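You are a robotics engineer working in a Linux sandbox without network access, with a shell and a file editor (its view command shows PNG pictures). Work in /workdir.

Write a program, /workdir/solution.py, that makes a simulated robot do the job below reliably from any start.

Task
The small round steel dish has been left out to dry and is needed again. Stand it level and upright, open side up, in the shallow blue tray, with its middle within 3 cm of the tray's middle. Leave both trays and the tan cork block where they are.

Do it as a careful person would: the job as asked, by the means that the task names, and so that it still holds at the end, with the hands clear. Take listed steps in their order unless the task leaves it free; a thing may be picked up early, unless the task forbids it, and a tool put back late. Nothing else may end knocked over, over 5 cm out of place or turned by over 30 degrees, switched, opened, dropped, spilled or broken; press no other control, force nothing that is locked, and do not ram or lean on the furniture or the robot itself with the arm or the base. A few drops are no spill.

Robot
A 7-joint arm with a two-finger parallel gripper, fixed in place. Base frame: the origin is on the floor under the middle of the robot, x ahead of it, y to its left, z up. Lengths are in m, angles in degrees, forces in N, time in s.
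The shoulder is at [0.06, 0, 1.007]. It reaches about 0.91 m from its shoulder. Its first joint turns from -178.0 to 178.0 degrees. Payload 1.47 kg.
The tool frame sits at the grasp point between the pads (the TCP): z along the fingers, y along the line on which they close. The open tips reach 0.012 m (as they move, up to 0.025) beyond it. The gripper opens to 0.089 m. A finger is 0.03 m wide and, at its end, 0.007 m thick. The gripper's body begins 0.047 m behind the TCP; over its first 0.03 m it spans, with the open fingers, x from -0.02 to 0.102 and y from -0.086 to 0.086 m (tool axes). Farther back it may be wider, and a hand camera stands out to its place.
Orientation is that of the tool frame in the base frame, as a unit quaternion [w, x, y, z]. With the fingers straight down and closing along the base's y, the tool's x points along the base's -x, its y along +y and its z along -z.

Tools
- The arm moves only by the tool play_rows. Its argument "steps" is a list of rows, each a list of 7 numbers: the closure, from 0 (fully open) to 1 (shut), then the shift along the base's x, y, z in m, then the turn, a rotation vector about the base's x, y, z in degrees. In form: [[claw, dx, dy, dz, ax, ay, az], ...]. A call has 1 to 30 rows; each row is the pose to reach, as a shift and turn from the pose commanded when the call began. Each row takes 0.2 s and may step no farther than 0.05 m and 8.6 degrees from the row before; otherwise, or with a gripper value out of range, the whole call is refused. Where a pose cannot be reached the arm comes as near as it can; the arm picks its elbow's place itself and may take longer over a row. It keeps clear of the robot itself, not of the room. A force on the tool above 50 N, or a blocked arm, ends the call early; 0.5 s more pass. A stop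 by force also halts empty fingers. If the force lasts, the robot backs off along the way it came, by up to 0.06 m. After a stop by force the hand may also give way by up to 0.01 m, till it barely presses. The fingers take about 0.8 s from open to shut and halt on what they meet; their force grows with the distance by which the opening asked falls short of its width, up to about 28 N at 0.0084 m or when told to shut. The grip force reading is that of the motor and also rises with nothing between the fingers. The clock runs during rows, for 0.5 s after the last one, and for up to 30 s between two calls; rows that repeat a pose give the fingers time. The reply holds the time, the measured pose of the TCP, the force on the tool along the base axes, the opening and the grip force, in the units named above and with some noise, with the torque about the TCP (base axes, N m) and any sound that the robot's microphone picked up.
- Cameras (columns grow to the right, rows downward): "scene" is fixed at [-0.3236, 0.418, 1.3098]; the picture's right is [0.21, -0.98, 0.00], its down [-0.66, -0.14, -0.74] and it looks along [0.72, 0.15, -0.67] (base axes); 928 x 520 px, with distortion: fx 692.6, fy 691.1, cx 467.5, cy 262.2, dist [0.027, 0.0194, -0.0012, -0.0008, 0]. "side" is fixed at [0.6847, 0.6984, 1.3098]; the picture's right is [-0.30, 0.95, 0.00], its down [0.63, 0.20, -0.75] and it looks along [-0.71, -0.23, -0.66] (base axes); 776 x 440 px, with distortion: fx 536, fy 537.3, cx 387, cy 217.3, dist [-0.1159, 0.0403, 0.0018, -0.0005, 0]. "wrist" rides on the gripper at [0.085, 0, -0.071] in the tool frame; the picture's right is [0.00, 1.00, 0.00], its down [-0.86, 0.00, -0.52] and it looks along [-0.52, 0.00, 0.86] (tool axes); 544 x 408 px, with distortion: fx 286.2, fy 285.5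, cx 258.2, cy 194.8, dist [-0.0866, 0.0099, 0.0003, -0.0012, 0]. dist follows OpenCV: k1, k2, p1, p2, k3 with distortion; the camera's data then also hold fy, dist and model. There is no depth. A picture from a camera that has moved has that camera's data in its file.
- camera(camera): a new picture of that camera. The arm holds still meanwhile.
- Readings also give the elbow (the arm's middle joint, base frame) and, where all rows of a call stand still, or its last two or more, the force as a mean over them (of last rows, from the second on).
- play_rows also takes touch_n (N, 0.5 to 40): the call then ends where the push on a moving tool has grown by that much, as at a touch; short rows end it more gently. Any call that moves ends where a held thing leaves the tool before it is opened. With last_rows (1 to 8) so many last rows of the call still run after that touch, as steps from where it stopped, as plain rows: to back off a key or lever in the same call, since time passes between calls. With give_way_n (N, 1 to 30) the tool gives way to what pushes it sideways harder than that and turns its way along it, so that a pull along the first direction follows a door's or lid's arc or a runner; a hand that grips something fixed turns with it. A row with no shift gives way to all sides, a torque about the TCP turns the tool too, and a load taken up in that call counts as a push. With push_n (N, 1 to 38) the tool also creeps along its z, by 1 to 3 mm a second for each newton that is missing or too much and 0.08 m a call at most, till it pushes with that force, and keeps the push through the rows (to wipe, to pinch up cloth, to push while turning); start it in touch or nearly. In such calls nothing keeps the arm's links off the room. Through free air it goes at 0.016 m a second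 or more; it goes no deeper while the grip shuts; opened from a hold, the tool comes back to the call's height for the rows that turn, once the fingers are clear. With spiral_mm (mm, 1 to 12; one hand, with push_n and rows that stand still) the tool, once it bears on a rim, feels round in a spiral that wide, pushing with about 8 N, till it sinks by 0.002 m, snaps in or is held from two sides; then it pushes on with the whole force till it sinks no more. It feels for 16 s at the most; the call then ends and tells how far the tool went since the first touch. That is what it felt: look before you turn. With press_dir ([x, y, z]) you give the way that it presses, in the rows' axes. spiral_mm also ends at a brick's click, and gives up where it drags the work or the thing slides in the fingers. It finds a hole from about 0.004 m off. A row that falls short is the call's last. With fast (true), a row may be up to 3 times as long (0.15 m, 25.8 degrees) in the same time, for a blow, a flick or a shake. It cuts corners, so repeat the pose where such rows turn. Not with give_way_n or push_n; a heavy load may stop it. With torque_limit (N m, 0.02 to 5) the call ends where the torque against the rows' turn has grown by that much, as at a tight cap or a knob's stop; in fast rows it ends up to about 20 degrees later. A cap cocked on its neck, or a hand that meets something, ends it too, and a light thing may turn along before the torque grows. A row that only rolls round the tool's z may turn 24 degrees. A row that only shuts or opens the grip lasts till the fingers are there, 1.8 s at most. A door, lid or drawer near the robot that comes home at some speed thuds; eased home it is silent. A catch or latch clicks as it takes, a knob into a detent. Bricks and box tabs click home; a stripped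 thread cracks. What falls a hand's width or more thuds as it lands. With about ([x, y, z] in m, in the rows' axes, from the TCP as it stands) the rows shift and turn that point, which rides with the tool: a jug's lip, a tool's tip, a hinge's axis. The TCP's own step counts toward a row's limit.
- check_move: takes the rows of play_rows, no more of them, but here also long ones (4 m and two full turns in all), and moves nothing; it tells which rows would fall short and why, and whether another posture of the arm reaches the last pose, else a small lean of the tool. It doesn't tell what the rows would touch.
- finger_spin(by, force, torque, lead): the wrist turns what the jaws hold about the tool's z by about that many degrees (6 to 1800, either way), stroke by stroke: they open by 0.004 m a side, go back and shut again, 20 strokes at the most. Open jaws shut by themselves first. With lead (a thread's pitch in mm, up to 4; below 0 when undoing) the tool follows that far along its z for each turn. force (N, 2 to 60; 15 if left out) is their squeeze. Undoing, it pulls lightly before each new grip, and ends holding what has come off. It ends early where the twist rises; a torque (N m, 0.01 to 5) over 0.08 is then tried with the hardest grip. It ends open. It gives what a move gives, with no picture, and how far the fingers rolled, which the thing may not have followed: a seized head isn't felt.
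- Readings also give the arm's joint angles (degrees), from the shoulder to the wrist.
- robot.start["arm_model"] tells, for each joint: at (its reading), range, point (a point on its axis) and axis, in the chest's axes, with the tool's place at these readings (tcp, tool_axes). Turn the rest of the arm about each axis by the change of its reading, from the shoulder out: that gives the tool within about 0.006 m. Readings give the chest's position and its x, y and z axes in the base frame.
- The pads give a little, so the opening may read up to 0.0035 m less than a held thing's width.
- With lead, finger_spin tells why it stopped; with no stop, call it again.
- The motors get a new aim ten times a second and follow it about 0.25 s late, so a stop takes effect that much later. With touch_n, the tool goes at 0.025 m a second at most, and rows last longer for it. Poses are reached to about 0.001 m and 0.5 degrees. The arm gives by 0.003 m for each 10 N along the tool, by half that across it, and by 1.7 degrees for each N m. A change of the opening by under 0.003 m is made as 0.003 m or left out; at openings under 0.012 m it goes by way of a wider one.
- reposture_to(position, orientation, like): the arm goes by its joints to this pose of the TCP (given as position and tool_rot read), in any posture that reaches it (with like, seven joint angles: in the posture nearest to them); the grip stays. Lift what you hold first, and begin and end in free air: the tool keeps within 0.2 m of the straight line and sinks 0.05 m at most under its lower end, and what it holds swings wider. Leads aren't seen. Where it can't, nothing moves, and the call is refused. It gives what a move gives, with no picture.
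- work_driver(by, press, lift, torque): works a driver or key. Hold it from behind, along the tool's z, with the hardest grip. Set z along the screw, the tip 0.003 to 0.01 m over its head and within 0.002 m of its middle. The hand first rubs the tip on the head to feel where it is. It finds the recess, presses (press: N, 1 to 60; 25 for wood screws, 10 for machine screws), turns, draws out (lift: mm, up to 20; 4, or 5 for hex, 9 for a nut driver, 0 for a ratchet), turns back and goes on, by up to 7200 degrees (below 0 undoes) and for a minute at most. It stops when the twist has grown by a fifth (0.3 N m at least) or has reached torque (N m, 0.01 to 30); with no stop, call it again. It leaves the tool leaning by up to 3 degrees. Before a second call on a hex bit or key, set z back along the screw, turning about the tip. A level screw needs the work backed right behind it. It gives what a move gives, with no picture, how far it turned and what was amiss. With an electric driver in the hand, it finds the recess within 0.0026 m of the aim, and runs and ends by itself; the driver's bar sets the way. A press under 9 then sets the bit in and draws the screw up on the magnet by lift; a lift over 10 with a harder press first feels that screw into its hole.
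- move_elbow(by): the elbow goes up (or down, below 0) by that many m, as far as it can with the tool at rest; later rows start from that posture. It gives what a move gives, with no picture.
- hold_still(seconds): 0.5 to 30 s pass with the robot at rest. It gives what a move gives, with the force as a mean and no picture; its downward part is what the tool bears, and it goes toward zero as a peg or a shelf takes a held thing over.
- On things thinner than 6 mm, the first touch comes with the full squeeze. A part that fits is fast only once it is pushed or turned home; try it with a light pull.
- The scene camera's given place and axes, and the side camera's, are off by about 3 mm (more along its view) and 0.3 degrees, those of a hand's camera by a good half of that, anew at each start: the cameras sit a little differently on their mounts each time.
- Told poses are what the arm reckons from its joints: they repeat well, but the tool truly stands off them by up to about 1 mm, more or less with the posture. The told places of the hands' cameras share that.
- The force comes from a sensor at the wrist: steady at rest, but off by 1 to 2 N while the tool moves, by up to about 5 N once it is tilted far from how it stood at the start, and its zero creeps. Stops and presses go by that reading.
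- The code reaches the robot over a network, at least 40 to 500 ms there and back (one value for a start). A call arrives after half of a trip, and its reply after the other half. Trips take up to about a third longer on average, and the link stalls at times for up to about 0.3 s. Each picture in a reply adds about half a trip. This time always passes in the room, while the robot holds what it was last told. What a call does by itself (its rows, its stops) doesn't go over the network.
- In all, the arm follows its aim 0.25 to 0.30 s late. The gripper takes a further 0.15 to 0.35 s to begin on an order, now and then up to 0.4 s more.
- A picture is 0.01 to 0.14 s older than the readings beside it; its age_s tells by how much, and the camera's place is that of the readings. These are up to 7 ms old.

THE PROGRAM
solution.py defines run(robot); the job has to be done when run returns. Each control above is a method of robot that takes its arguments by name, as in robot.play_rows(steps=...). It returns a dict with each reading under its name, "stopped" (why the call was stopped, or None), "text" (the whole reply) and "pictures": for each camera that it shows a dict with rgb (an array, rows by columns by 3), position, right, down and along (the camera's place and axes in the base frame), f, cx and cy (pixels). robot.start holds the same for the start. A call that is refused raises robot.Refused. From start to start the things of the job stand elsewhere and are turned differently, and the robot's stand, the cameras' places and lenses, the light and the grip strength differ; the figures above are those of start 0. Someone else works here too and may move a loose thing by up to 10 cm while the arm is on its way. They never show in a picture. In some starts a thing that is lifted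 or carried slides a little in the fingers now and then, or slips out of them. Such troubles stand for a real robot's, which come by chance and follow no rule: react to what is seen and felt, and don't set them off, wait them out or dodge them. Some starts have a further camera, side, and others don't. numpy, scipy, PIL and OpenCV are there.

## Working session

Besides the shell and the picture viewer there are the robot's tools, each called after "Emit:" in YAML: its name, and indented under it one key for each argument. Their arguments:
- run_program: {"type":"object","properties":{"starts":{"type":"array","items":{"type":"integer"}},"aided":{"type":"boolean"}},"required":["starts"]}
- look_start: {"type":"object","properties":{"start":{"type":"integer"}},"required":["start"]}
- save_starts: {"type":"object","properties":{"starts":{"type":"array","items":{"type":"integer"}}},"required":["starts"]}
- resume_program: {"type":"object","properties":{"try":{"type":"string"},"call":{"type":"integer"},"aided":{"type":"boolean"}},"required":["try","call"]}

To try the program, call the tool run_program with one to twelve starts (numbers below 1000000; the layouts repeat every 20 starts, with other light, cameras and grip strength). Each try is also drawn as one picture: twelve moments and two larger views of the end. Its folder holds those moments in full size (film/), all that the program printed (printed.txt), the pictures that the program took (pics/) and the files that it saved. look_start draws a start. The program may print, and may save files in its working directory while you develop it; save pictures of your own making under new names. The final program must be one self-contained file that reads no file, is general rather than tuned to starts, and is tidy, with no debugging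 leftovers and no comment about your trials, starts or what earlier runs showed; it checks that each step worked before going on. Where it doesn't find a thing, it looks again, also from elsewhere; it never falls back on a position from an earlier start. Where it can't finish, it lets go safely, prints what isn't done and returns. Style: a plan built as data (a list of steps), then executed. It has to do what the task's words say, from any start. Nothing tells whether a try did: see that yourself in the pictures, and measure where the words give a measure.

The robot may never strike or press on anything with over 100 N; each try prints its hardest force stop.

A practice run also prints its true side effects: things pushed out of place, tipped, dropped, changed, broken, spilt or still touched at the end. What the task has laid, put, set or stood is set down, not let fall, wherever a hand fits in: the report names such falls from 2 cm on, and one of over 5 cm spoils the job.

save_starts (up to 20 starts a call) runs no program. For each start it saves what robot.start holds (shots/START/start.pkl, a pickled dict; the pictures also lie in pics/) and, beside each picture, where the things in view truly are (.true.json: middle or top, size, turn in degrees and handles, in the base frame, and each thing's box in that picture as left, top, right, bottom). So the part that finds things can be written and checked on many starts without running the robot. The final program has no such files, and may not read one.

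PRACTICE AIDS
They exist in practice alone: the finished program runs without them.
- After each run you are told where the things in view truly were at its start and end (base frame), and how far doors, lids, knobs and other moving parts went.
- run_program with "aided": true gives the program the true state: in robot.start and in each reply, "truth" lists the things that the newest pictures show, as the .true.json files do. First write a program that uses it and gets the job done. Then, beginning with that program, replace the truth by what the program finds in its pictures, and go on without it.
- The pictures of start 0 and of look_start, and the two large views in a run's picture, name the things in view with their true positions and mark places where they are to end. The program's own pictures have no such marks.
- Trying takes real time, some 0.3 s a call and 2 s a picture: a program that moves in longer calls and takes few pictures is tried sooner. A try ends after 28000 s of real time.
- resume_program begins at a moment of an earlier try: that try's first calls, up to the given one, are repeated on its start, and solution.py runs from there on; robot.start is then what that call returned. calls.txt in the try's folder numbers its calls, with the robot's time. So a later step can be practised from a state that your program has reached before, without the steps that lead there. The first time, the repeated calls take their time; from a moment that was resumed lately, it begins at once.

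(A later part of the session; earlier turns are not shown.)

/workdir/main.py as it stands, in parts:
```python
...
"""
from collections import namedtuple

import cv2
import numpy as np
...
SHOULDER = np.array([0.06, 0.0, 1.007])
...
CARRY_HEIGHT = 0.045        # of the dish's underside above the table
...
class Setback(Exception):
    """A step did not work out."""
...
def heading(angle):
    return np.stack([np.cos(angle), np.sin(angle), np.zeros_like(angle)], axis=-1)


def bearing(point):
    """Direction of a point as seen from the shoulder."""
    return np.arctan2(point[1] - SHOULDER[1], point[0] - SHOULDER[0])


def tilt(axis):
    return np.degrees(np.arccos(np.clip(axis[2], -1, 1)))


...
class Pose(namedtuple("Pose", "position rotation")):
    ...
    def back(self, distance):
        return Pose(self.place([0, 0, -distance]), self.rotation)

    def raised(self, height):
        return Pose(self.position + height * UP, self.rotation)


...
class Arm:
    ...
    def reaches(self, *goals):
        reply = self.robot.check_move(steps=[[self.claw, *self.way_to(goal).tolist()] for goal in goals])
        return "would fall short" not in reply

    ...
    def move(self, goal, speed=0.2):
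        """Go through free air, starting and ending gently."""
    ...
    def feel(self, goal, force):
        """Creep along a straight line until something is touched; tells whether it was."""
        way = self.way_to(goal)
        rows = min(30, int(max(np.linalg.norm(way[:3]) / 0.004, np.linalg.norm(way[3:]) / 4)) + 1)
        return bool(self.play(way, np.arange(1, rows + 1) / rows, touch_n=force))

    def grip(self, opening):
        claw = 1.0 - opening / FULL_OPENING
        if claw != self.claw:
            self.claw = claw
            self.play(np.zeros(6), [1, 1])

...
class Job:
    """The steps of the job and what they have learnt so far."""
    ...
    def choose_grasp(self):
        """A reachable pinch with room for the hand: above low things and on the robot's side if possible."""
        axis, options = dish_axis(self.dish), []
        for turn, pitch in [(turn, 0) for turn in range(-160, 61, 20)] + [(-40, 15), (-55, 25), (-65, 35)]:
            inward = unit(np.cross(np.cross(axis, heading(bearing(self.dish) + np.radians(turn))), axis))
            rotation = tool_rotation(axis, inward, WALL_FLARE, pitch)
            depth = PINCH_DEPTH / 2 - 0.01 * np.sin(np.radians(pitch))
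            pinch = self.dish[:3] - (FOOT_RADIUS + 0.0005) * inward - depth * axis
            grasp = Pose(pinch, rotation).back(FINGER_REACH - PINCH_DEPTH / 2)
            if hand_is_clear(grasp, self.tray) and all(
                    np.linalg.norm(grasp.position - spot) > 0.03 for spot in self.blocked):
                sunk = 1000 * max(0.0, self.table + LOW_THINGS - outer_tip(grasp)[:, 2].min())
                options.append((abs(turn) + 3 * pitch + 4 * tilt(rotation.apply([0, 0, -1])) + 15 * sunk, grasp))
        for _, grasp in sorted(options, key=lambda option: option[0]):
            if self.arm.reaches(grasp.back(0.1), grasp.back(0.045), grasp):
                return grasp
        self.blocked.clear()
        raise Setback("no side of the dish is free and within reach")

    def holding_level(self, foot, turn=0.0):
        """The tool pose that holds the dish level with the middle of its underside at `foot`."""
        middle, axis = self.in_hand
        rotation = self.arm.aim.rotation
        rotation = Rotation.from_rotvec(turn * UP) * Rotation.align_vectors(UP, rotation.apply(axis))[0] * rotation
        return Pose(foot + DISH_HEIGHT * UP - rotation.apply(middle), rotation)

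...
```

```bash
cd /workdir && grep -rn "check_move" --include=*.py . | grep -v "^./runs" | head; grep -n -i "check_move" runs/018_start89/calls.txt | head -5; ls runs/018_start89; cat runs/018_start96/out.txt | cut -c1-260 | head -60
```

```text
./main.py:389:        reply = self.robot.check_move(steps=[[self.claw, *self.way_to(goal).tolist()] for goal in goals])
./solution.py:389:        reply = self.robot.check_move(steps=[[self.claw, *self.way_to(goal).tolist()] for goal in goals])
./main_pitch.py:389:        reply = self.robot.check_move(steps=[[self.claw, *self.way_to(goal).tolist()] for goal in goals])
./main_lean.py:390:        reply = self.robot.check_move(steps=[[self.claw, *self.way_to(goal).tolist()] for goal in goals])
4:4 1.1 s check_move
10:10 6.2 s check_move
13:13 10.3 s check_move
17:17 14.7 s check_move
40:40 45.5 s check_move
calls.txt
film
film.png
out.txt
pics
printed.txt
solution.py
[ready the arm] t=2.3 open=0.0888 q=[ 96  22   3  98  -1  59 -89] tray=None dish=None true=[0.18, 0.73, 0.742],3
[clear the hand] t=2.3 open=0.0888 q=[ 96  22   3  98  -1  59 -89] tray=None dish=None true=[0.18, 0.73, 0.742],3
  SC find the blue tray t0.86 t0.72 t0.92 t0.94
[find the blue tray] t=7.0 open=0.0888 q=[ 94  33   3  82  -2  57 -87] tray=[0.0062 0.7184 0.7055 0.483 ] dish=None true=[0.18, 0.73, 0.742],3
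  SC find the dish f0.97 f0.78 f0.78 f0.78 f0.78 f0.78 f0.80 s0.74 s0.86
[find the dish] t=17.3 open=0.0888 q=[ 83  39  -4  74   2  59 -91] tray=[0.0062 0.7184 0.7055 0.483 ] dish=(([0.1811, 0.7297, 0.7452]), 2.9) true=[0.18, 0.73, 0.742],3
  SC line up with its wall f0.78 s0.85
[line up with its wall] t=24.0 open=0.0252 q=[  79   49    1   72   -2   51 -110] tray=[0.0062 0.7184 0.7055 0.483 ] dish=(([0.1809, 0.7297, 0.746 ]), 3.0) true=[0.18, 0.73, 0.742],3
LOAD -0.0 [0.1, -0.2, 0.0] [0.04, 0.01, 0.0] 0.0
  SC straddle the wall f0.84
[straddle the wall] t=30.6 open=0.0252 q=[  78   55    2   70   -2   48 -110] tray=[0.0062 0.7184 0.7055 0.483 ] dish=(([0.1809, 0.7297, 0.746 ]), 3.0) true=[0.18, 0.73, 0.742],3
[pinch the wall] t=33.0 open=0.0063 q=[  79   55    2   70   -2   48 -110] tray=[0.0062 0.7184 0.7055 0.483 ] dish=(([0.1809, 0.7297, 0.746 ]), 3.0) true=[0.18, 0.73, 0.742],3
LOAD 0.5 [0.3, -0.2, -0.5] [0.01, 0.03, 0.0] 27.4
  SC lift the dish f0.86 f0.85 f0.85
[lift the dish] t=37.6 open=0.0063 q=[  78   53    2   70   -2   50 -110] tray=[0.0062 0.7184 0.7055 0.483 ] dish=(([0.1822, 0.7303, 0.7467]), 3.0) true=[0.182, 0.731, 0.742],3
FAULT put at [0.0659 0.775 ]
Could not carry it over the tray: injected.
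[clear the hand] t=55.2 open=0.0888 q=[  84   54    6   56   -3   63 -111] tray=[0.0062 0.7184 0.7055 0.483 ] dish=(([0.1822, 0.7303, 0.7467]), 3.0) true=[0.182, 0.731, 0.742],3
  SC find the blue tray t0.62 t0.27 t0.33 t0.76 t0.70
[find the blue tray] t=60.0 open=0.0888 q=[ 94  32   3  82  -3  58 -87] tray=[0.0075 0.7188 0.7055 0.48  ] dish=(([0.1822, 0.7303, 0.7467]), 3.0) true=[0.063, 0.771, 0.732],25
  SC find the dish f0.86 f0.73 f0.73 f0.73 f0.73 f0.73 f0.75 s0.77 s0.72
[find the dish] t=67.1 open=0.0888 q=[ 88  46   3  63  -3  63 -89] tray=[0.0075 0.7188 0.7055 0.48  ] dish=(([0.0635, 0.7705, 0.7357]), 26.2) true=[0.063, 0.771, 0.732],25
[line up with its wall] t=71.0 open=0.0248 q=[ 88  46   3  63  -3  62 -89] tray=[0.0075 0.7188 0.7055 0.48  ] dish=(([0.0635, 0.7705, 0.7357]), 26.2) true=[0.063, 0.771, 0.732],25
Could not line up with its wall: no side of the dish is free and within reach.
[clear the hand] t=73.3 open=0.0888 q=[ 88  46   3  63  -3  62 -89] tray=[0.0075 0.7188 0.7055 0.48  ] dish=(([0.0635, 0.7705, 0.7357]), 26.2) true=[0.063, 0.771, 0.732],25
  SC find the blue tray t0.62 t0.27 t0.41 t0.82 t0.72
[find the blue tray] t=77.9 open=0.0888 q=[ 94  32   3  82  -3  58 -87] tray=[0.0073 0.7186 0.7055 0.4809] dish=(([0.0635, 0.7705, 0.7357]), 26.2) true=[0.063, 0.771, 0.732],25
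  SC find the dish f0.91 f0.77 f0.77 f0.77 f0.77 f0.77 f0.80 s0.79 s0.82
[find the dish] t=84.6 open=0.0888 q=[ 90  46   1  64  -1  62 -89] tray=[0.0073 0.7186 0.7055 0.4809] dish=(([0.064 , 0.7705, 0.7354]), 26.4) true=[0.063, 0.771, 0.732],25
[line up with its wall] t=88.9 open=0.0256 q=[ 90  46   1  64  -1  62 -89] tray=[0.0073 0.7186 0.7055 0.4809] dish=(([0.064 , 0.7705, 0.7354]), 26.4) true=[0.063, 0.771, 0.732],25
Could not line up with its wall: no side of the dish is free and within reach.
[clear the hand] t=91.1 open=0.0888 q=[ 90  46   1  64  -1  62 -89] tray=[0.0073 0.7186 0.7055 0.4809] dish=(([0.064 , 0.7705, 0.7354]), 26.4) true=[0.063, 0.771, 0.732],25
  SC find the blue tray t0.62 t0.25 t0.42 t0.82 t0.71
[find the blue tray] t=95.6 open=0.0888 q=[ 93  32   4  82  -3  57 -86] tray=[0.0077 0.7186 0.7055 0.4842] dish=(([0.064 , 0.7705, 0.7354]), 26.4) true=[0.063, 0.771, 0.732],25
  SC find the dish f0.87 f0.74 f0.74 f0.74 f0.74 f0.74 f0.75 s0.79 s0.72
[find the dish] t=102.6 open=0.0888 q=[ 89  46   2  63  -2  62 -89] tray=[0.0077 0.7186 0.7055 0.4842] dish=(([0.064 , 0.7705, 0.735 ]), 26.7) true=[0.063, 0.771, 0.732],25
[line up with its wall] t=106.0 open=0.0248 q=[ 89  46   2  64  -2  62 -89] tray=[0.0077 0.7186 0.7055 0.4842] dish=(([0.064 , 0.7705, 0.735 ]), 26.7) true=[0.063, 0.771, 0.732],25
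Could not line up with its wall: no side of the dish is free and within reach.
[clear the hand] t=108.1 open=0.0888 q=[ 89  46   2  64  -2  62 -89] tray=[0.0077 0.7186 0.7055 0.4842] dish=(([0.064 , 0.7705, 0.735 ]), 26.7) true=[0.063, 0.771, 0.732],25
  SC find the blue tray t0.62 t0.27 t0.41 t0.83 t0.70
[find the blue tray] t=112.9 open=0.0888 q=[ 95  32   2  82  -2  57 -87] tray=[0.0074 0.7186 0.7055 0.4799] dish=(([0.064 , 0.7705, 0.735 ]), 26.7) true=[0.063, 0.771, 0.732],25
  SC find the dish f0.88 f0.73 f0.73 f0.73 f0.73 f0.73 f0.75 s0.78 s0.72
[find the dish] t=119.9 open=0.0888 q=[ 89  46   2  64  -2  62 -89] tray=[0.0074 0.7186 0.7055 0.4799] dish=(([0.0636, 0.7704, 0.7357]), 26.5) true=[0.063, 0.771, 0.732],25
[line up with its wall] t=123.5 open=0.0252 q=[ 89  46   2  64  -2  62 -89] tray=[0.0074 0.7186 0.7055 0.4799] dish=(([0.0636, 0.7704, 0.7357]), 26.5) true=[0.063, 0.771, 0.732],25
Could not line up with its wall: no side of the dish is free and within reach.
[clear the hand] t=125.7 open=0.0888 q=[ 89  46   2  64  -2  62 -89] tray=[0.0074 0.7186 0.7055 0.4799] dish=(([0.0636, 0.7704, 0.7357]), 26.5) true=[0.063, 0.771, 0.732],25
  SC find the blue tray t0.61 t0.26 t0.42 t0.83 t0.70
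[find the blue tray] t=130.2 open=0.0888 q=[ 95  32   2  82  -2  58 -87] tray=[0.0076 0.7188 0.7055 0.4825] dish=(([0.0636, 0.7704, 0.7357]), 26.5) true=[0.063, 0.771, 0.732],25
  SC find the dish f0.92 f0.76 f0.76 f0.76 f0.76 f0.76 f0.80 s0.79 s0.80
[find the dish] t=137.2 open=0.0888 q=[ 90  47   0  63   0  62 -90] tray=[0.0076 0.7188 0.7055 0.4825] dish=(([0.0639, 0.7704, 0.7355]), 25.7) true=[0.063, 0.771, 0.732],25
[line up with its wall] t=141.2 open=0.0252 q=[ 90  47   0  63   0  62 -90] tray=[0.0076 0.7188 0.7055 0.4825] dish=(([0.0639, 0.7704, 0.7355]), 25.7) true=[0.063, 0.771, 0.732],25
Could not line up with its wall: no side of the dish is free and within reach.
[clear the hand] t=143.3 open=0.0888 q=[ 90  47   0  63   0  62 -90] tray=[0.0076 0.7188 0.7055 0.4825] dish=(([0.0639, 0.7704, 0.7355]), 25.7) true=[0.063, 0.771, 0.732],25
  SC find the blue tray t0.60 t0.24 t0.42 t0.83 t0.72
[find the blue tray] t=147.9 open=0.0888 q=[ 94  32   2  82  -2  58 -87] tray=[0.0074 0.7187 0.7055 0.4787] dish=(([0.0639, 0.7704, 0.7355]), 25.7) true=[0.063, 0.771, 0.732],25
  SC find the dish f0.88 f0.75 f0.75 f0.75 f0.75 f0.75 f0.77 s0.75 s0.79
[find the dish] t=154.8 open=0.0888 q=[ 90  46   0  64  -1  62 -90] tray=[0.0074 0.7187 0.7055 0.4787] dish=(([0.0633, 0.7702, 0.7362]), 25.1) true=[0.063, 0.771, 0.732],25
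[line up with its wall] t=159.1 open=0.0252 q=[ 90  46   0  64  -1  62 -90] tray=[0.0074 0.7187 0.7055 0.4787] dish=(([0.0633, 0.7702, 0.7362]), 25.1) true=[0.063, 0.771, 0.732],25
Could not line up with its wall: no side of the dish is free and within reach.
[clear the hand] t=161.2 open=0.0888 q=[ 90  46   0  64  -1  62 -90] tray=[0.0074 0.7187 0.7055 0.4787] dish=(([0.0633, 0.7702, 0.7362]), 25.1) true=[0.063, 0.771, 0.732],25
```

```bash
cd /workdir && python - <<'E'
s = open('main.py').read()
s = s.replace("from collections import namedtuple\n", "from collections import namedtuple\nfrom itertools import product\n")
s = s.replace("for turn, pitch in [(turn, 0) for turn in range(-160, 61, 20)] + [(-40, 15), (-55, 25), (-65, 35)]:",
              "for turn, pitch in product(range(-160, 61, 20), (0, 15, 25, 35)):")
s = s.replace("abs(turn) + 3 * pitch", "abs(turn) + 6 * pitch")
open('main.py', 'w').write(s)
E
cat > f_far.py <<'E'
NO_SIDE = False
FAULTS = 1
def fault(job, rng, T, n):
    arm = job.arm
    at = SHOULDER[:2] + 0.775 * heading(np.array(bearing(job.dish) + np.radians(9)))[:2]
    goal = job.holding_level(np.r_[at, job.table + CARRY_HEIGHT], np.radians(9))
    arm.move(goal, speed=0.12)
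    arm.feel(goal.raised(-0.05), 3)
    arm.grip(0.025); arm.move(arm.aim.back(0.04)); arm.grip(0.0)
    print('FAULT put at', at)
    r = arm.robot.check_move(steps=[[1, 0.5, 0.5, 0, 0, 0, 0]]); print('CM', type(r), repr(r)[:600])
    r = arm.robot.check_move(steps=[[1, 0, 0, 0.01, 0, 0, 0]]); print('CM', type(r), repr(r)[:600])
    raise Setback('injected')
_cg = Job.choose_grasp
def cg(self):
    g = _cg(self); print('GRASP', g.position, 'tilt', tilt(g.rotation.apply([0, 0, -1])), 'z', g.rotation.apply([0,0,1]), 'y', g.rotation.apply([0,1,0])); return g
Job.choose_grasp = cg
MAX_SETBACKS = 5
E
cat main.py tail.py f_far.py > solution.py; diff main.py main_pitch.py
```

```text
7d6
< from itertools import product
540c539
<         for turn, pitch in product(range(-160, 61, 20), (0, 15, 25, 35)):
---
>         for turn, pitch in [(turn, 0) for turn in range(-160, 61, 20)] + [(-40, 15), (-55, 25), (-65, 35)]:
549c548
<                 options.append((abs(turn) + 6 * pitch + 4 * tilt(rotation.apply([0, 0, -1])) + 15 * sunk, grasp))
---
>                 options.append((abs(turn) + 3 * pitch + 4 * tilt(rotation.apply([0, 0, -1])) + 15 * sunk, grasp))
```

Emit:
run_program:
  starts: [85,89,96]
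  aided: true

```text
start 85: the program ran to its end; ended at 114 s after 76 calls; force stops 0; side effects: none; picture: runs/020_start85/film.png
truly, at the start (base frame, m): steel alcohol dish middle [0.679, 0.283, 0.742], turned -45.0 degrees; board tray top [0.305, 0.513, 0.702], turned 169.0 degrees; cork sanding block middle [0.706, 0.214, 0.715], turned -45.0 degrees; grey scrap tray middle [0.7, 0.219, 0.712], turned -45.0 degrees
truly, at the end (base frame, m): steel alcohol dish middle [0.303, 0.516, 0.718], turned 16.0 degrees; board tray top [0.305, 0.513, 0.702], turned 169.0 degrees; blue board tray middle [0.305, 0.513, 0.712], turned 169.0 degrees; empty red can middle [0.362, 0.722, 0.768], turned -87.0 degrees; white backlight panel middle [0.524, 0.703, 0.713], turned -83.0 degrees; small ivory phone shell middle [0.549, 0.693, 0.709], turned -50.0 degrees; white tablet back cover middle [0.501, 0.745, 0.707], turned -44.0 degrees; half-peeled display middle [0.521, 0.739, 0.712], turned -77.0 degrees; black phone back cover middle [0.595, 0.69, 0.702], turned -7.0 degrees
truly, parts that move: curved tweezers arm turns from 0 (shut) to 4 (open) degrees: -0 at the start, -0 to -0 on the way, -0 at the end; pliers handle turns from 0 (shut) to 38 (open) degrees: 0 at the start, 0 to 0 on the way, 0 at the end; straight tweezers arm turns from 0 (shut) to 4 (open) degrees: -0 at the start, -0 to -0 on the way, -0 at the end

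start 89: the program ran to its end; ended at 86 s after 74 calls; force stops 0; side effects: none; picture: runs/020_start89/film.png
truly, at the start (base frame, m): steel alcohol dish middle [0.28, 0.68, 0.742], turned 0.0 degrees; board tray top [0.028, 0.547, 0.702], turned -18.0 degrees; cork sanding block middle [0.348, 0.65, 0.715], turned 0.0 degrees; grey scrap tray middle [0.34, 0.65, 0.712], turned 0.0 degrees; blue board tray middle [0.028, 0.547, 0.712], turned -18.0 degrees
truly, at the end (base frame, m): steel alcohol dish middle [0.027, 0.547, 0.718], turned 41.0 degrees; board tray top [0.028, 0.547, 0.702], turned -18.0 degrees; blue board tray middle [0.028, 0.547, 0.712], turned -18.0 degrees; grey scrap tray middle [0.34, 0.65, 0.712], turned 0.0 degrees; cork sanding block middle [0.348, 0.65, 0.715], turned 0.0 degrees; empty red can middle [-0.254, 0.766, 0.768], turned -42.0 degrees; white backlight panel middle [-0.126, 0.867, 0.713], turned -38.0 degrees; small ivory phone shell middle [-0.101, 0.879, 0.709], turned -5.0 degrees
truly, parts that move: foil tape tail turns from 0 (shut) to 100 (open) degrees: -0.2 at the start, -0.2 to -0.2 on the way, -0.2 at the end; foil tape tail turns from 0 (shut) to 100 (open) degrees: 0.2 at the start, 0.2 to 0.2 on the way, 0.2 at the end; curved tweezers arm turns from 0 (shut) to 4 (open) degrees: -0 at the start, -0 to -0 on the way, -0 at the end; pliers handle turns from 0 (shut) to 38 (open) degrees: 0 at the start, 0 to 0 on the way, 0 at the end; foil tape tail turns from 0 (shut) to 100 (open) degrees: -0.2 at the start, -0.2 to -0.2 on the way, -0.2 at the end

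start 96: the program ran to its end; ended at 114 s after 78 calls; force stops 0; side effects: none; picture: runs/020_start96/film.png
truly, at the start (base frame, m): steel alcohol dish middle [0.18, 0.73, 0.742], turned 0.0 degrees; board tray top [0.007, 0.72, 0.702], turned 28.0 degrees; empty red can middle [-0.354, 0.816, 0.768], turned -42.0 degrees
truly, at the end (base frame, m): steel alcohol dish middle [0.009, 0.718, 0.718], turned -51.0 degrees; board tray top [0.008, 0.72, 0.702], turned 28.0 degrees; blue board tray middle [0.008, 0.72, 0.712], turned 28.0 degrees; grey scrap tray middle [0.24, 0.7, 0.712], turned 0.0 degrees; cork sanding block middle [0.248, 0.7, 0.715], turned 0.0 degrees; near board catch middle [0.143, 1.027, 0.953], slid to -0.0 (shut 0.0, open 0.001); black phone back cover middle [-0.167, 0.959, 0.702], turned 38.0 degrees; foil tape strip middle [0.171, 1.035, 0.952], turned -16.0 degrees; charging board middle [0.152, 1.057, 0.954], turned -16.0 degrees; stripped phone frame middle [0.212, 1.04, 0.953], turned -16.0 degrees; empty red can middle [-0.354, 0.816, 0.768], turned -42.0 degrees; brass stud middle [-0.082, 1.071, 0.954], turned 143.0 degrees; curved tweezers middle [0.136, 1.084, 0.951], turned 35.0 degrees; curved tweezers arm middle [0.125, 1.081, 0.956], turned to -0.0 degrees (shut 0.0, open 4.0)
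truly, parts that move: near board catch slides from 0 (shut) to 1 (open) mm: -0 at the start, -0 to -0 on the way, -0 at the end; pliers handle turns from 0 (shut) to 38 (open) degrees: 0 at the start, 0 to 0 on the way, 0 at the end; curved tweezers arm turns from 0 (shut) to 4 (open) degrees: -0 at the start, -0 to -0 on the way, -0 at the end
```

```bash
cd /workdir && cp main.py solution.py; for s in 85 89 96; do echo == $s; grep -E "CM|GRASP|Could|FAULT|stands|Not done|find the dish\]" runs/020_start$s/out.txt | cut -c1-420; done
```

```text
== 85
[find the dish] t=21.0 open=0.0888 q=[ 16  27  10  95  -6  51 -86] tray=[0.2997 0.5121 0.701  2.9488] dish=(([0.6755, 0.284 , 0.7417]), 3.6) true=[0.679, 0.283, 0.742],3
GRASP [0.6458 0.2561 0.7607] tilt 8.5735515995952 z [ 0.14    0.0511 -0.9888] y [0.6964 0.7048 0.1351]
FAULT put at [0.7041 0.431 ]
CM <class 'dict'> {'stopped': None, 'text': 'would fall short: row 1 (row 1: the arm is stretched; short by 0.691 m and 0.0 degrees; no clear posture reaches the last pose from here)', 'would fall short': 'row 1 (row 1: the arm is stretched; short by 0.691 m and 0.0 degrees; no clear posture reaches the last pose from here)', 'truth': [{'name': 'steel alcohol dish', 'centre': [0.708, 0.432, 0.716], 'size': [0.088, 0.
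CM <class 'dict'> {'stopped': None, 'text': 'every row is in reach', 'every row is in reach': '', 'truth': [{'name': 'steel alcohol dish', 'centre': [0.708, 0.432, 0.716], 'size': [0.088, 0.086, 0.032], 'yaw': -35.0, 'tilt': 0, 'foot_top_z': [0.7, 0.732]}, {'name': 'board tray', 'top': [0.305, 0.513, 0.702], 'size': [0.176, 0.116], 'yaw': 169.0}, {'name': 'grey scrap tray', 'centre': [0.7, 0.219, 0.712], 'size': [0.1
Could not carry it over the tray: injected.
[find the dish] t=73.0 open=0.0888 q=[ 28  51  11  60 -10  62 -85] tray=[0.2998 0.5123 0.701  2.9484] dish=(([0.7035, 0.4333, 0.7162]), 1.4) true=[0.708, 0.432, 0.716],0
GRASP [0.6693 0.4105 0.7341] tilt 9.250628475190654 z [ 0.1402  0.0786 -0.987 ] y [0.8174 0.5533 0.1602]
The dish stands in the blue tray, 3 mm from its middle, level within 1 degrees.
== 89
[find the dish] t=11.9 open=0.0887 q=[ 69  34   4  84  -3  54 -88] tray=[0.0247 0.5462 0.7012 2.8301] dish=(([0.2776, 0.6807, 0.7425]), 3.1) true=[0.28, 0.68, 0.742],3
GRASP [0.2643 0.6423 0.7615] tilt 8.347036333670609 z [ 0.0917  0.1126 -0.9894] y [0.2936 0.9464 0.1349]
FAULT put at [0.1763 0.7662]
CM <class 'dict'> {'stopped': None, 'text': 'would fall short: row 1 (row 1: the arm is stretched; short by 0.668 m and 0.0 degrees; no clear posture reaches the last pose from here)', 'would fall short': 'row 1 (row 1: the arm is stretched; short by 0.668 m and 0.0 degrees; no clear posture reaches the last pose from here)', 'truth': [{'name': 'steel alcohol dish', 'centre': [0.178, 0.764, 0.716], 'size': [0.088, 0.
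CM <class 'dict'> {'stopped': None, 'text': 'every row is in reach', 'every row is in reach': '', 'truth': [{'name': 'steel alcohol dish', 'centre': [0.178, 0.764, 0.716], 'size': [0.088, 0.086, 0.032], 'yaw': 11.0, 'tilt': 0, 'foot_top_z': [0.7, 0.732]}, {'name': 'board tray', 'top': [0.028, 0.547, 0.702], 'size': [0.176, 0.116], 'yaw': -18.0}, {'name': 'grey scrap tray', 'centre': [0.34, 0.65, 0.712], 'size': [0.19
Could not carry it over the tray: injected.
[find the dish] t=54.6 open=0.0887 q=[ 77  50   8  62  -8  61 -87] tray=[0.0247 0.546  0.7012 2.8284] dish=(([0.1755, 0.7644, 0.715 ]), 0.6) true=[0.178, 0.764, 0.716],0
GRASP [0.1692 0.724  0.7336] tilt 8.344503598302898 z [ 0.031   0.1418 -0.9894] y [0.1463 0.9786 0.1448]
The dish stands in the blue tray, 1 mm from its middle, level within 1 degrees.
== 96
[find the dish] t=18.1 open=0.0888 q=[ 82  40  -2  74   1  58 -90] tray=[0.0062 0.7184 0.7055 0.4803] dish=(([0.1811, 0.73  , 0.7449]), 3.2) true=[0.18, 0.73, 0.742],3
GRASP [0.2008 0.6952 0.7653] tilt 6.307741638015729 z [-0.0161  0.1087 -0.9939] y [-0.5108  0.8537  0.1016]
FAULT put at [0.0647 0.775 ]
CM <class 'dict'> {'stopped': None, 'text': 'would fall short: row 1 (row 1: the arm is stretched; short by 0.695 m and 0.0 degrees; no clear posture reaches the last pose from here)', 'would fall short': 'row 1 (row 1: the arm is stretched; short by 0.695 m and 0.0 degrees; no clear posture reaches the last pose from here)', 'truth': [{'name': 'steel alcohol dish', 'centre': [0.063, 0.77, 0.732], 'size': [0.088, 0.0
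CM <class 'dict'> {'stopped': None, 'text': 'every row is in reach', 'every row is in reach': '', 'truth': [{'name': 'steel alcohol dish', 'centre': [0.063, 0.77, 0.732], 'size': [0.088, 0.086, 0.032], 'yaw': 15.0, 'tilt': 26, 'foot_top_z': [0.695, 0.769]}, {'name': 'board tray', 'top': [0.008, 0.72, 0.702], 'size': [0.176, 0.116], 'yaw': 28.0}, {'name': 'blue board tray', 'centre': [0.008, 0.72, 0.712], 'size': [0.1
Could not carry it over the tray: injected.
[find the dish] t=71.5 open=0.0888 q=[ 88  46   3  65  -3  61 -89] tray=[0.0071 0.7184 0.7055 0.4829] dish=(([0.0647, 0.7695, 0.7346]), 26.4) true=[0.063, 0.77, 0.732],26
GRASP [0.0912 0.7447 0.7627] tilt 9.409616484235332 z [ 0.135   0.0923 -0.9865] y [-0.8499  0.5226 -0.0674]
The dish stands in the blue tray, 2 mm from its middle, level within 1 degrees.
```

View /workdir/runs/020_start96/film.png

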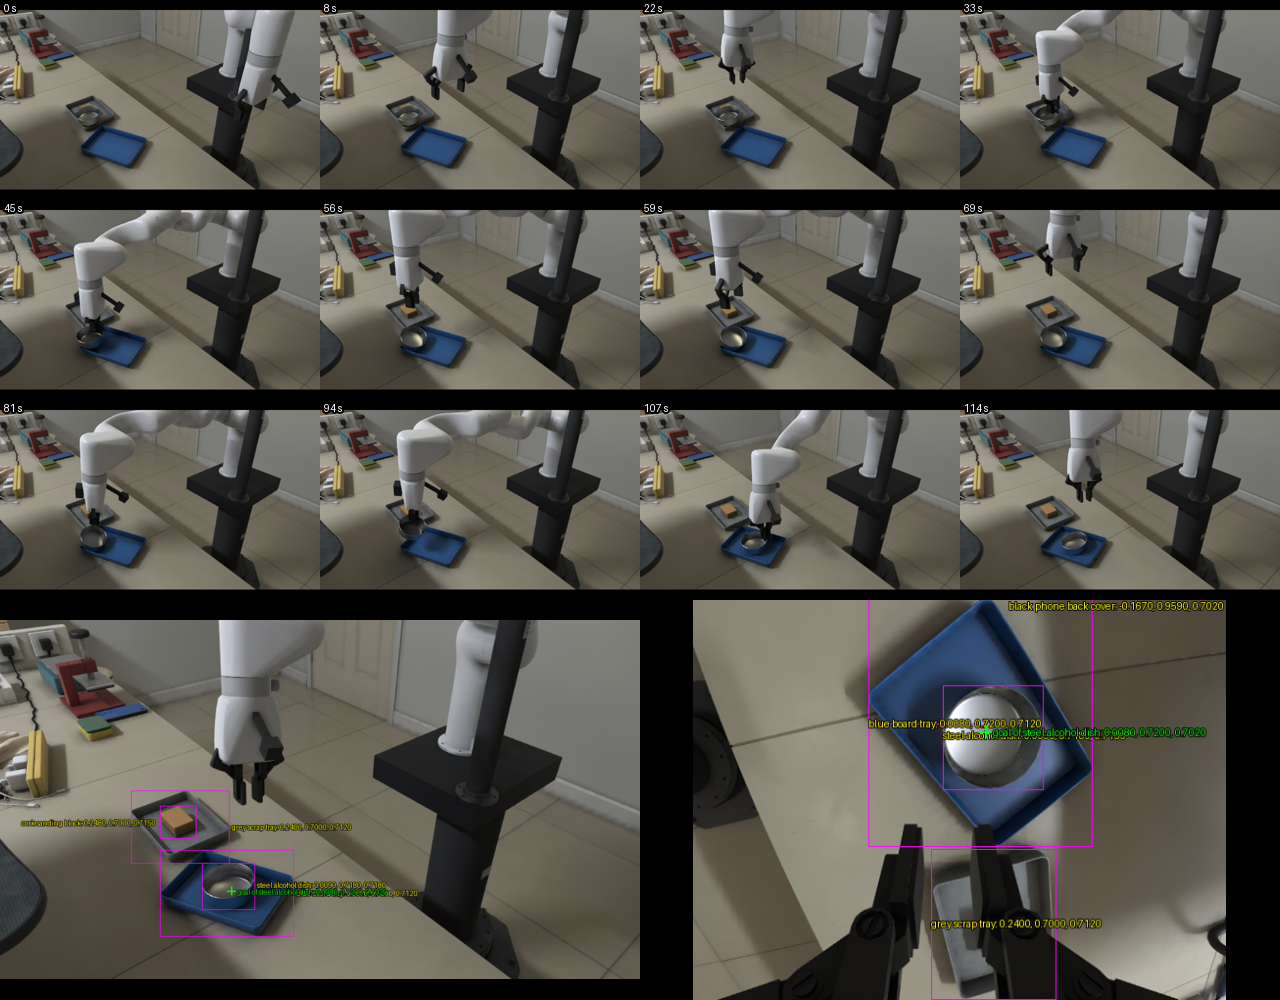

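```bash
cd /workdir && sed -i 's/return "would fall short" not in reply$/return "would fall short" not in reply["text"]/' main.py && cp main.py solution.py && cp main.py main_grid.py && awk 'length>120' solution.py; grep -nE "open\(|truth|pickle|print\(" solution.py; python -m pyflakes solution.py 2>&1 | head; python -c "import solution"; md5sum solution.py
```

```text
717:                print(f"The dish stands in the blue tray, {1000 * offset:.0f} mm from its middle, "
752:            print(f"Could not {step.name}: {trouble}.")
756:        print("Not done: the dish is not known to stand level in the middle of the blue tray.")
760:            print(f"Could not clear the hand: {trouble}.")
python3.13: No module named pyflakes
7d97d6f4c3cae99809ea0ac524a9bf68  solution.py
```

Emit:
run_program:
  starts: [2010,2011,2012,2013,2014,2015,2016,2017,2018,2019]

```text
start 2010: the program ran to its end; ended at 47 s after 39 calls; force stops 0; side effects: none; picture: runs/021_start2010/film.png
truly, at the start (base frame, m): steel alcohol dish middle [0.608, 0.354, 0.742], turned -45.0 degrees; board tray top [0.34, 0.565, 0.702], turned 69.0 degrees; blue board tray middle [0.34, 0.565, 0.712], turned 69.0 degrees
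truly, at the end (base frame, m): steel alcohol dish middle [0.339, 0.565, 0.718], turned -37.0 degrees; board tray top [0.34, 0.565, 0.702], turned 69.0 degrees; blue board tray middle [0.34, 0.565, 0.712], turned 69.0 degrees; empty red can middle [0.291, 0.792, 0.768], turned -87.0 degrees; white backlight panel middle [0.453, 0.773, 0.713], turned -83.0 degrees; small ivory phone shell middle [0.479, 0.764, 0.709], turned -50.0 degrees; half-peeled display middle [0.451, 0.81, 0.712], turned -77.0 degrees; white tablet back cover middle [0.43, 0.815, 0.707], turned -44.0 degrees; black phone back cover middle [0.524, 0.761, 0.702], turned -7.0 degrees; grey scrap tray middle [0.629, 0.29, 0.712], turned -45.0 degrees; cork sanding block middle [0.635, 0.284, 0.715], turned -45.0 degrees; brass stud middle [0.663, 0.78, 0.954], turned 98.0 degrees
truly, parts that move: foil tape tail turns from 0 (shut) to 100 (open) degrees: -0.2 at the start, -0.2 to -0.2 on the way, -0.2 at the end; foil tape tail turns from 0 (shut) to 100 (open) degrees: 0.2 at the start, 0.2 to 0.2 on the way, 0.2 at the end; curved tweezers arm turns from 0 (shut) to 4 (open) degrees: -0 at the start, -0 to -0 on the way, -0 at the end; pliers handle turns from 0 (shut) to 38 (open) degrees: 0 at the start, 0 to 0 on the way, 0 at the end
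The dish stands in the blue tray, 2 mm from its middle, level within 3 degrees.

start 2011: the program ran to its end; ended at 44 s after 40 calls; force stops 0; side effects: none; picture: runs/021_start2011/film.png
truly, at the start (base frame, m): steel alcohol dish middle [0.23, 0.63, 0.742], turned 0.0 degrees; board tray top [0.043, 0.59, 0.702], turned 172.0 degrees; blue board tray middle [0.043, 0.59, 0.712], turned 172.0 degrees
truly, at the end (base frame, m): steel alcohol dish middle [0.044, 0.59, 0.718], turned -26.0 degrees; board tray top [0.043, 0.59, 0.702], turned 172.0 degrees; blue board tray middle [0.043, 0.59, 0.712], turned 172.0 degrees; grey scrap tray middle [0.29, 0.6, 0.712], turned 0.0 degrees; cork sanding block middle [0.298, 0.6, 0.715], turned 0.0 degrees; white backlight panel middle [-0.176, 0.817, 0.713], turned -38.0 degrees; black phone back cover middle [-0.117, 0.859, 0.702], turned 38.0 degrees; empty red can middle [-0.304, 0.716, 0.768], turned -42.0 degrees; white tablet back cover middle [-0.222, 0.831, 0.707], turned 1.0 degrees
truly, parts that move: pliers handle turns from 0 (shut) to 38 (open) degrees: 0 at the start, 0 to 0 on the way, 0 at the end
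The dish stands in the blue tray, 2 mm from its middle, level within 2 degrees.

start 2012: the program ran to its end; ended at 43 s after 40 calls; force stops 0; side effects: none; picture: runs/021_start2012/film.png
truly, at the start (base frame, m): steel alcohol dish middle [0.28, 0.63, 0.742], turned 0.0 degrees; board tray top [0.035, 0.615, 0.702], turned -56.0 degrees; blue board tray middle [0.035, 0.615, 0.712], turned -56.0 degrees; empty red can middle [-0.254, 0.716, 0.768], turned -42.0 degrees
truly, at the end (base frame, m): steel alcohol dish middle [0.034, 0.614, 0.718], turned -39.0 degrees; board tray top [0.035, 0.615, 0.702], turned -56.0 degrees; blue board tray middle [0.035, 0.615, 0.712], turned -56.0 degrees; empty red can middle [-0.254, 0.716, 0.768], turned -42.0 degrees; white backlight panel middle [-0.126, 0.817, 0.713], turned -38.0 degrees; small ivory phone shell middle [-0.101, 0.829, 0.709], turned -5.0 degrees; grey scrap tray middle [0.34, 0.6, 0.712], turned 0.0 degrees; cork sanding block middle [0.348, 0.6, 0.715], turned 0.0 degrees; black phone back cover middle [-0.067, 0.859, 0.702], turned 38.0 degrees; half-peeled display middle [-0.154, 0.842, 0.712], turned -32.0 degrees; white tablet back cover middle [-0.172, 0.831, 0.707], turned 1.0 degrees; brass stud middle [0.018, 0.971, 0.954], turned 143.0 degrees; shield scrap middle [0.058, 0.994, 0.951], turned 0.0 degrees
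truly, parts that move: foil tape tail turns from 0 (shut) to 100 (open) degrees: -0.2 at the start, -0.2 to -0.2 on the way, -0.2 at the end; foil tape tail turns from 0 (shut) to 100 (open) degrees: 0.2 at the start, 0.2 to 0.2 on the way, 0.2 at the end; curved tweezers arm turns from 0 (shut) to 4 (open) degrees: -0 at the start, -0 to -0 on the way, -0 at the end; pliers handle turns from 0 (shut) to 38 (open) degrees: 0 at the start, 0 to 0 on the way, 0 at the end
The dish stands in the blue tray, 2 mm from its middle, level within 2 degrees.

start 2013: the program ran to its end; ended at 42 s after 40 calls; force stops 0; side effects: none; picture: runs/021_start2013/film.png
truly, at the start (base frame, m): steel alcohol dish middle [0.23, 0.68, 0.742], turned 0.0 degrees; board tray top [0.034, 0.543, 0.702], turned -149.0 degrees; blue board tray middle [0.034, 0.543, 0.712], turned -149.0 degrees
truly, at the end (base frame, m): steel alcohol dish middle [0.033, 0.543, 0.718], turned -38.0 degrees; board tray top [0.034, 0.543, 0.702], turned -149.0 degrees; blue board tray middle [0.034, 0.543, 0.712], turned -149.0 degrees; grey scrap tray middle [0.29, 0.65, 0.712], turned 0.0 degrees; cork sanding block middle [0.298, 0.65, 0.715], turned 0.0 degrees; empty red can middle [-0.304, 0.766, 0.768], turned -42.0 degrees
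truly, parts that move: foil tape tail turns from 0 (shut) to 100 (open) degrees: -0.2 at the start, -0.2 to -0.2 on the way, -0.2 at the end; foil tape tail turns from 0 (shut) to 100 (open) degrees: 0.2 at the start, 0.2 to 0.2 on the way, 0.2 at the end; curved tweezers arm turns from 0 (shut) to 4 (open) degrees: -0 at the start, -0 to -0 on the way, -0 at the end; pliers handle turns from 0 (shut) to 38 (open) degrees: 0 at the start, 0 to 0 on the way, 0 at the end
The dish stands in the blue tray, 1 mm from its middle, level within 1 degrees.

start 2014: the program ran to its end; ended at 44 s after 39 calls; force stops 0; side effects: none; picture: runs/021_start2014/film.png
truly, at the start (base frame, m): steel alcohol dish middle [0.608, 0.283, 0.742], turned -45.0 degrees; board tray top [0.287, 0.42, 0.702], turned 29.0 degrees; blue board tray middle [0.287, 0.42, 0.712], turned 29.0 degrees; empty red can middle [0.291, 0.722, 0.768], turned -87.0 degrees; white backlight panel middle [0.453, 0.703, 0.713], turned -83.0 degrees; small ivory phone shell middle [0.479, 0.693, 0.709], turned -50.0 degrees; white tablet back cover middle [0.43, 0.745, 0.707], turned -44.0 degrees; half-peeled display middle [0.451, 0.739, 0.712], turned -77.0 degrees; black phone back cover middle [0.524, 0.69, 0.702], turned -7.0 degrees
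truly, at the end (base frame, m): steel alcohol dish middle [0.286, 0.42, 0.718], turned -29.0 degrees; board tray top [0.287, 0.42, 0.702], turned 29.0 degrees; blue board tray middle [0.287, 0.42, 0.712], turned 29.0 degrees; empty red can middle [0.291, 0.722, 0.768], turned -87.0 degrees; white backlight panel middle [0.453, 0.703, 0.713], turned -83.0 degrees; small ivory phone shell middle [0.479, 0.693, 0.709], turned -50.0 degrees; grey scrap tray middle [0.629, 0.219, 0.712], turned -45.0 degrees; cork sanding block middle [0.635, 0.213, 0.715], turned -45.0 degrees; white tablet back cover middle [0.43, 0.745, 0.707], turned -44.0 degrees; half-peeled display middle [0.451, 0.739, 0.712], turned -77.0 degrees
truly, parts that move: foil tape tail turns from 0 (shut) to 100 (open) degrees: -0.2 at the start, -0.2 to -0.2 on the way, -0.2 at the end; foil tape tail turns from 0 (shut) to 100 (open) degrees: 0.2 at the start, 0.2 to 0.2 on the way, 0.2 at the end; curved tweezers arm turns from 0 (shut) to 4 (open) degrees: -0 at the start, -0 to -0 on the way, -0 at the end; pliers handle turns from 0 (shut) to 38 (open) degrees: 0 at the start, 0 to 0 on the way, 0 at the end
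The dish stands in the blue tray, 1 mm from its middle, level within 1 degrees.

start 2015: the program ran to its end; ended at 48 s after 39 calls; force stops 0; side effects: none; picture: runs/021_start2015/film.png
truly, at the start (base frame, m): steel alcohol dish middle [0.28, 0.68, 0.742], turned 0.0 degrees; board tray top [0.071, 0.525, 0.702], turned 122.0 degrees; blue board tray middle [0.071, 0.525, 0.712], turned 122.0 degrees; empty red can middle [-0.254, 0.766, 0.768], turned -42.0 degrees
truly, at the end (base frame, m): steel alcohol dish middle [0.071, 0.524, 0.718], turned -1.0 degrees; board tray top [0.071, 0.525, 0.702], turned 122.0 degrees; blue board tray middle [0.071, 0.525, 0.712], turned 122.0 degrees; grey scrap tray middle [0.34, 0.65, 0.712], turned 0.0 degrees; cork sanding block middle [0.348, 0.65, 0.715], turned 0.0 degrees
truly, parts that move: near board catch slides from 0 (shut) to 1 (open) mm: -0 at the start, -0 to -0 on the way, -0 at the end; foil tape tail turns from 0 (shut) to 100 (open) degrees: -0.2 at the start, -0.2 to -0.2 on the way, -0.2 at the end; foil tape tail turns from 0 (shut) to 100 (open) degrees: 0.2 at the start, 0.2 to 0.2 on the way, 0.2 at the end; curved tweezers arm turns from 0 (shut) to 4 (open) degrees: -0 at the start, -0 to -0 on the way, -0 at the end; pliers handle turns from 0 (shut) to 38 (open) degrees: 0 at the start, 0 to 0 on the way, 0 at the end
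The dish stands in the blue tray, 1 mm from its middle, level within 2 degrees.

start 2016: the program ran to its end; ended at 45 s after 40 calls; force stops 0; side effects: none; picture: runs/021_start2016/film.png
truly, at the start (base frame, m): steel alcohol dish middle [0.18, 0.73, 0.742], turned 0.0 degrees; board tray top [0.007, 0.72, 0.702], turned 28.0 degrees; empty red can middle [-0.354, 0.816, 0.768], turned -42.0 degrees; blue board tray middle [0.007, 0.72, 0.712], turned 28.0 degrees
truly, at the end (base frame, m): steel alcohol dish middle [0.005, 0.719, 0.718], turned -62.0 degrees; board tray top [0.007, 0.72, 0.702], turned 28.0 degrees; blue board tray middle [0.007, 0.72, 0.712], turned 28.0 degrees; grey scrap tray middle [0.24, 0.7, 0.712], turned 0.0 degrees; cork sanding block middle [0.248, 0.7, 0.715], turned 0.0 degrees; small ivory phone shell middle [-0.201, 0.929, 0.709], turned -5.0 degrees; white backlight panel middle [-0.226, 0.917, 0.713], turned -38.0 degrees; black phone back cover middle [-0.167, 0.959, 0.702], turned 38.0 degrees; empty red can middle [-0.354, 0.816, 0.768], turned -42.0 degrees; near board catch middle [0.143, 1.027, 0.953], slid to -0.0 (shut 0.0, open 0.001); half-peeled display middle [-0.254, 0.942, 0.712], turned -32.0 degrees; white tablet back cover middle [-0.272, 0.931, 0.707], turned 1.0 degrees; foil tape strip middle [0.171, 1.035, 0.952], turned -16.0 degrees; brass stud middle [-0.082, 1.071, 0.954], turned 143.0 degrees; charging board middle [0.152, 1.057, 0.954], turned -16.0 degrees; foil tape tail middle [0.176, 1.054, 0.952], turned to -0.2 degrees (shut 0.0, open 100.0)
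truly, parts that move: near board catch slides from 0 (shut) to 1 (open) mm: -0 at the start, -0 to -0 on the way, -0 at the end; pliers handle turns from 0 (shut) to 38 (open) degrees: 0 at the start, 0 to 0 on the way, 0 at the end; foil tape tail turns from 0 (shut) to 100 (open) degrees: -0.2 at the start, -0.2 to -0.2 on the way, -0.2 at the end; foil tape tail turns from 0 (shut) to 100 (open) degrees: 0.2 at the start, 0.2 to 0.2 on the way, 0.2 at the end; curved tweezers arm turns from 0 (shut) to 4 (open) degrees: -0 at the start, -0 to -0 on the way, -0 at the end; foil tape tail turns from 0 (shut) to 100 (open) degrees: -0.2 at the start, -0.2 to -0.2 on the way, -0.2 at the end
The dish stands in the blue tray, 1 mm from its middle, level within 1 degrees.

start 2017: the program ran to its end; ended at 45 s after 40 calls; force stops 0; side effects: none; picture: runs/021_start2017/film.png
truly, at the start (base frame, m): steel alcohol dish middle [0.28, 0.68, 0.742], turned 0.0 degrees; board tray top [0.11, 0.615, 0.702], turned -115.0 degrees; blue board tray middle [0.11, 0.615, 0.712], turned -115.0 degrees
truly, at the end (base frame, m): steel alcohol dish middle [0.109, 0.615, 0.718], turned -29.0 degrees; board tray top [0.11, 0.615, 0.702], turned -115.0 degrees; blue board tray middle [0.11, 0.615, 0.712], turned -115.0 degrees; grey scrap tray middle [0.34, 0.65, 0.712], turned 0.0 degrees; cork sanding block middle [0.348, 0.65, 0.715], turned 0.0 degrees; small ivory phone shell middle [-0.101, 0.879, 0.709], turned -5.0 degrees; white backlight panel middle [-0.126, 0.867, 0.713], turned -38.0 degrees; black phone back cover middle [-0.067, 0.909, 0.702], turned 38.0 degrees; empty red can middle [-0.254, 0.766, 0.768], turned -42.0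 degrees
truly, parts that move: foil tape tail turns from 0 (shut) to 100 (open) degrees: -0.2 at the start, -0.2 to -0.2 on the way, -0.2 at the end; foil tape tail turns from 0 (shut) to 100 (open) degrees: 0.2 at the start, 0.2 to 0.2 on the way, 0.2 at the end; curved tweezers arm turns from 0 (shut) to 4 (open) degrees: -0 at the start, -0 to -0 on the way, -0 at the end; pliers handle turns from 0 (shut) to 38 (open) degrees: 0 at the start, 0 to 0 on the way, 0 at the end
The dish stands in the blue tray, 1 mm from its middle, level within 2 degrees.

start 2018: the program ran to its end; ended at 48 s after 39 calls; force stops 0; side effects: none; picture: runs/021_start2018/film.png
truly, at the start (base frame, m): steel alcohol dish middle [0.28, 0.68, 0.742], turned 0.0 degrees; board tray top [0.081, 0.492, 0.702], turned -179.0 degrees; blue board tray middle [0.081, 0.492, 0.712], turned -179.0 degrees; empty red can middle [-0.254, 0.766, 0.768], turned -42.0 degrees
truly, at the end (base frame, m): steel alcohol dish middle [0.08, 0.493, 0.718], turned -33.0 degrees; board tray top [0.081, 0.492, 0.702], turned -179.0 degrees; blue board tray middle [0.081, 0.492, 0.712], turned -179.0 degrees; grey scrap tray middle [0.34, 0.65, 0.712], turned 0.0 degrees; cork sanding block middle [0.348, 0.65, 0.715], turned 0.0 degrees
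truly, parts that move: foil tape tail turns from 0 (shut) to 100 (open) degrees: -0.2 at the start, -0.2 to -0.2 on the way, -0.2 at the end; foil tape tail turns from 0 (shut) to 100 (open) degrees: 0.2 at the start, 0.2 to 0.2 on the way, 0.2 at the end; curved tweezers arm turns from 0 (shut) to 4 (open) degrees: -0 at the start, -0 to -0 on the way, -0 at the end; pliers handle turns from 0 (shut) to 38 (open) degrees: 0 at the start, 0 to 0 on the way, 0 at the end
The dish stands in the blue tray, 1 mm from its middle, level within 2 degrees.

start 2019: the program ran to its end; ended at 55 s after 39 calls; force stops 0; side effects: none; picture: runs/021_start2019/film.png
truly, at the start (base frame, m): steel alcohol dish middle [0.644, 0.248, 0.742], turned -45.0 degrees; board tray top [0.23, 0.453, 0.702], turned -75.0 degrees; blue board tray middle [0.23, 0.453, 0.712], turned -75.0 degrees; empty red can middle [0.327, 0.686, 0.768], turned -87.0 degrees
truly, at the end (base frame, m): steel alcohol dish middle [0.231, 0.452, 0.718], turned 3.0 degrees; board tray top [0.23, 0.453, 0.702], turned -75.0 degrees; blue board tray middle [0.23, 0.453, 0.712], turned -75.0 degrees; empty red can middle [0.327, 0.686, 0.768], turned -87.0 degrees; white backlight panel middle [0.489, 0.667, 0.713], turned -83.0 degrees; small ivory phone shell middle [0.514, 0.658, 0.709], turned -50.0 degrees; white tablet back cover middle [0.466, 0.709, 0.707], turned -44.0 degrees; half-peeled display middle [0.486, 0.704, 0.712], turned -77.0 degrees
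truly, parts that move: foil tape tail turns from 0 (shut) to 100 (open) degrees: -0.2 at the start, -0.2 to -0.2 on the way, -0.2 at the end; foil tape tail turns from 0 (shut) to 100 (open) degrees: 0.2 at the start, 0.2 to 0.2 on the way, 0.2 at the end; curved tweezers arm turns from 0 (shut) to 4 (open) degrees: -0 at the start, -0 to -0 on the way, -0 at the end; pliers handle turns from 0 (shut) to 38 (open) degrees: 0 at the start, 0 to 0 on the way, 0 at the end
The dish stands in the blue tray, 1 mm from its middle, level within 2 degrees.
```

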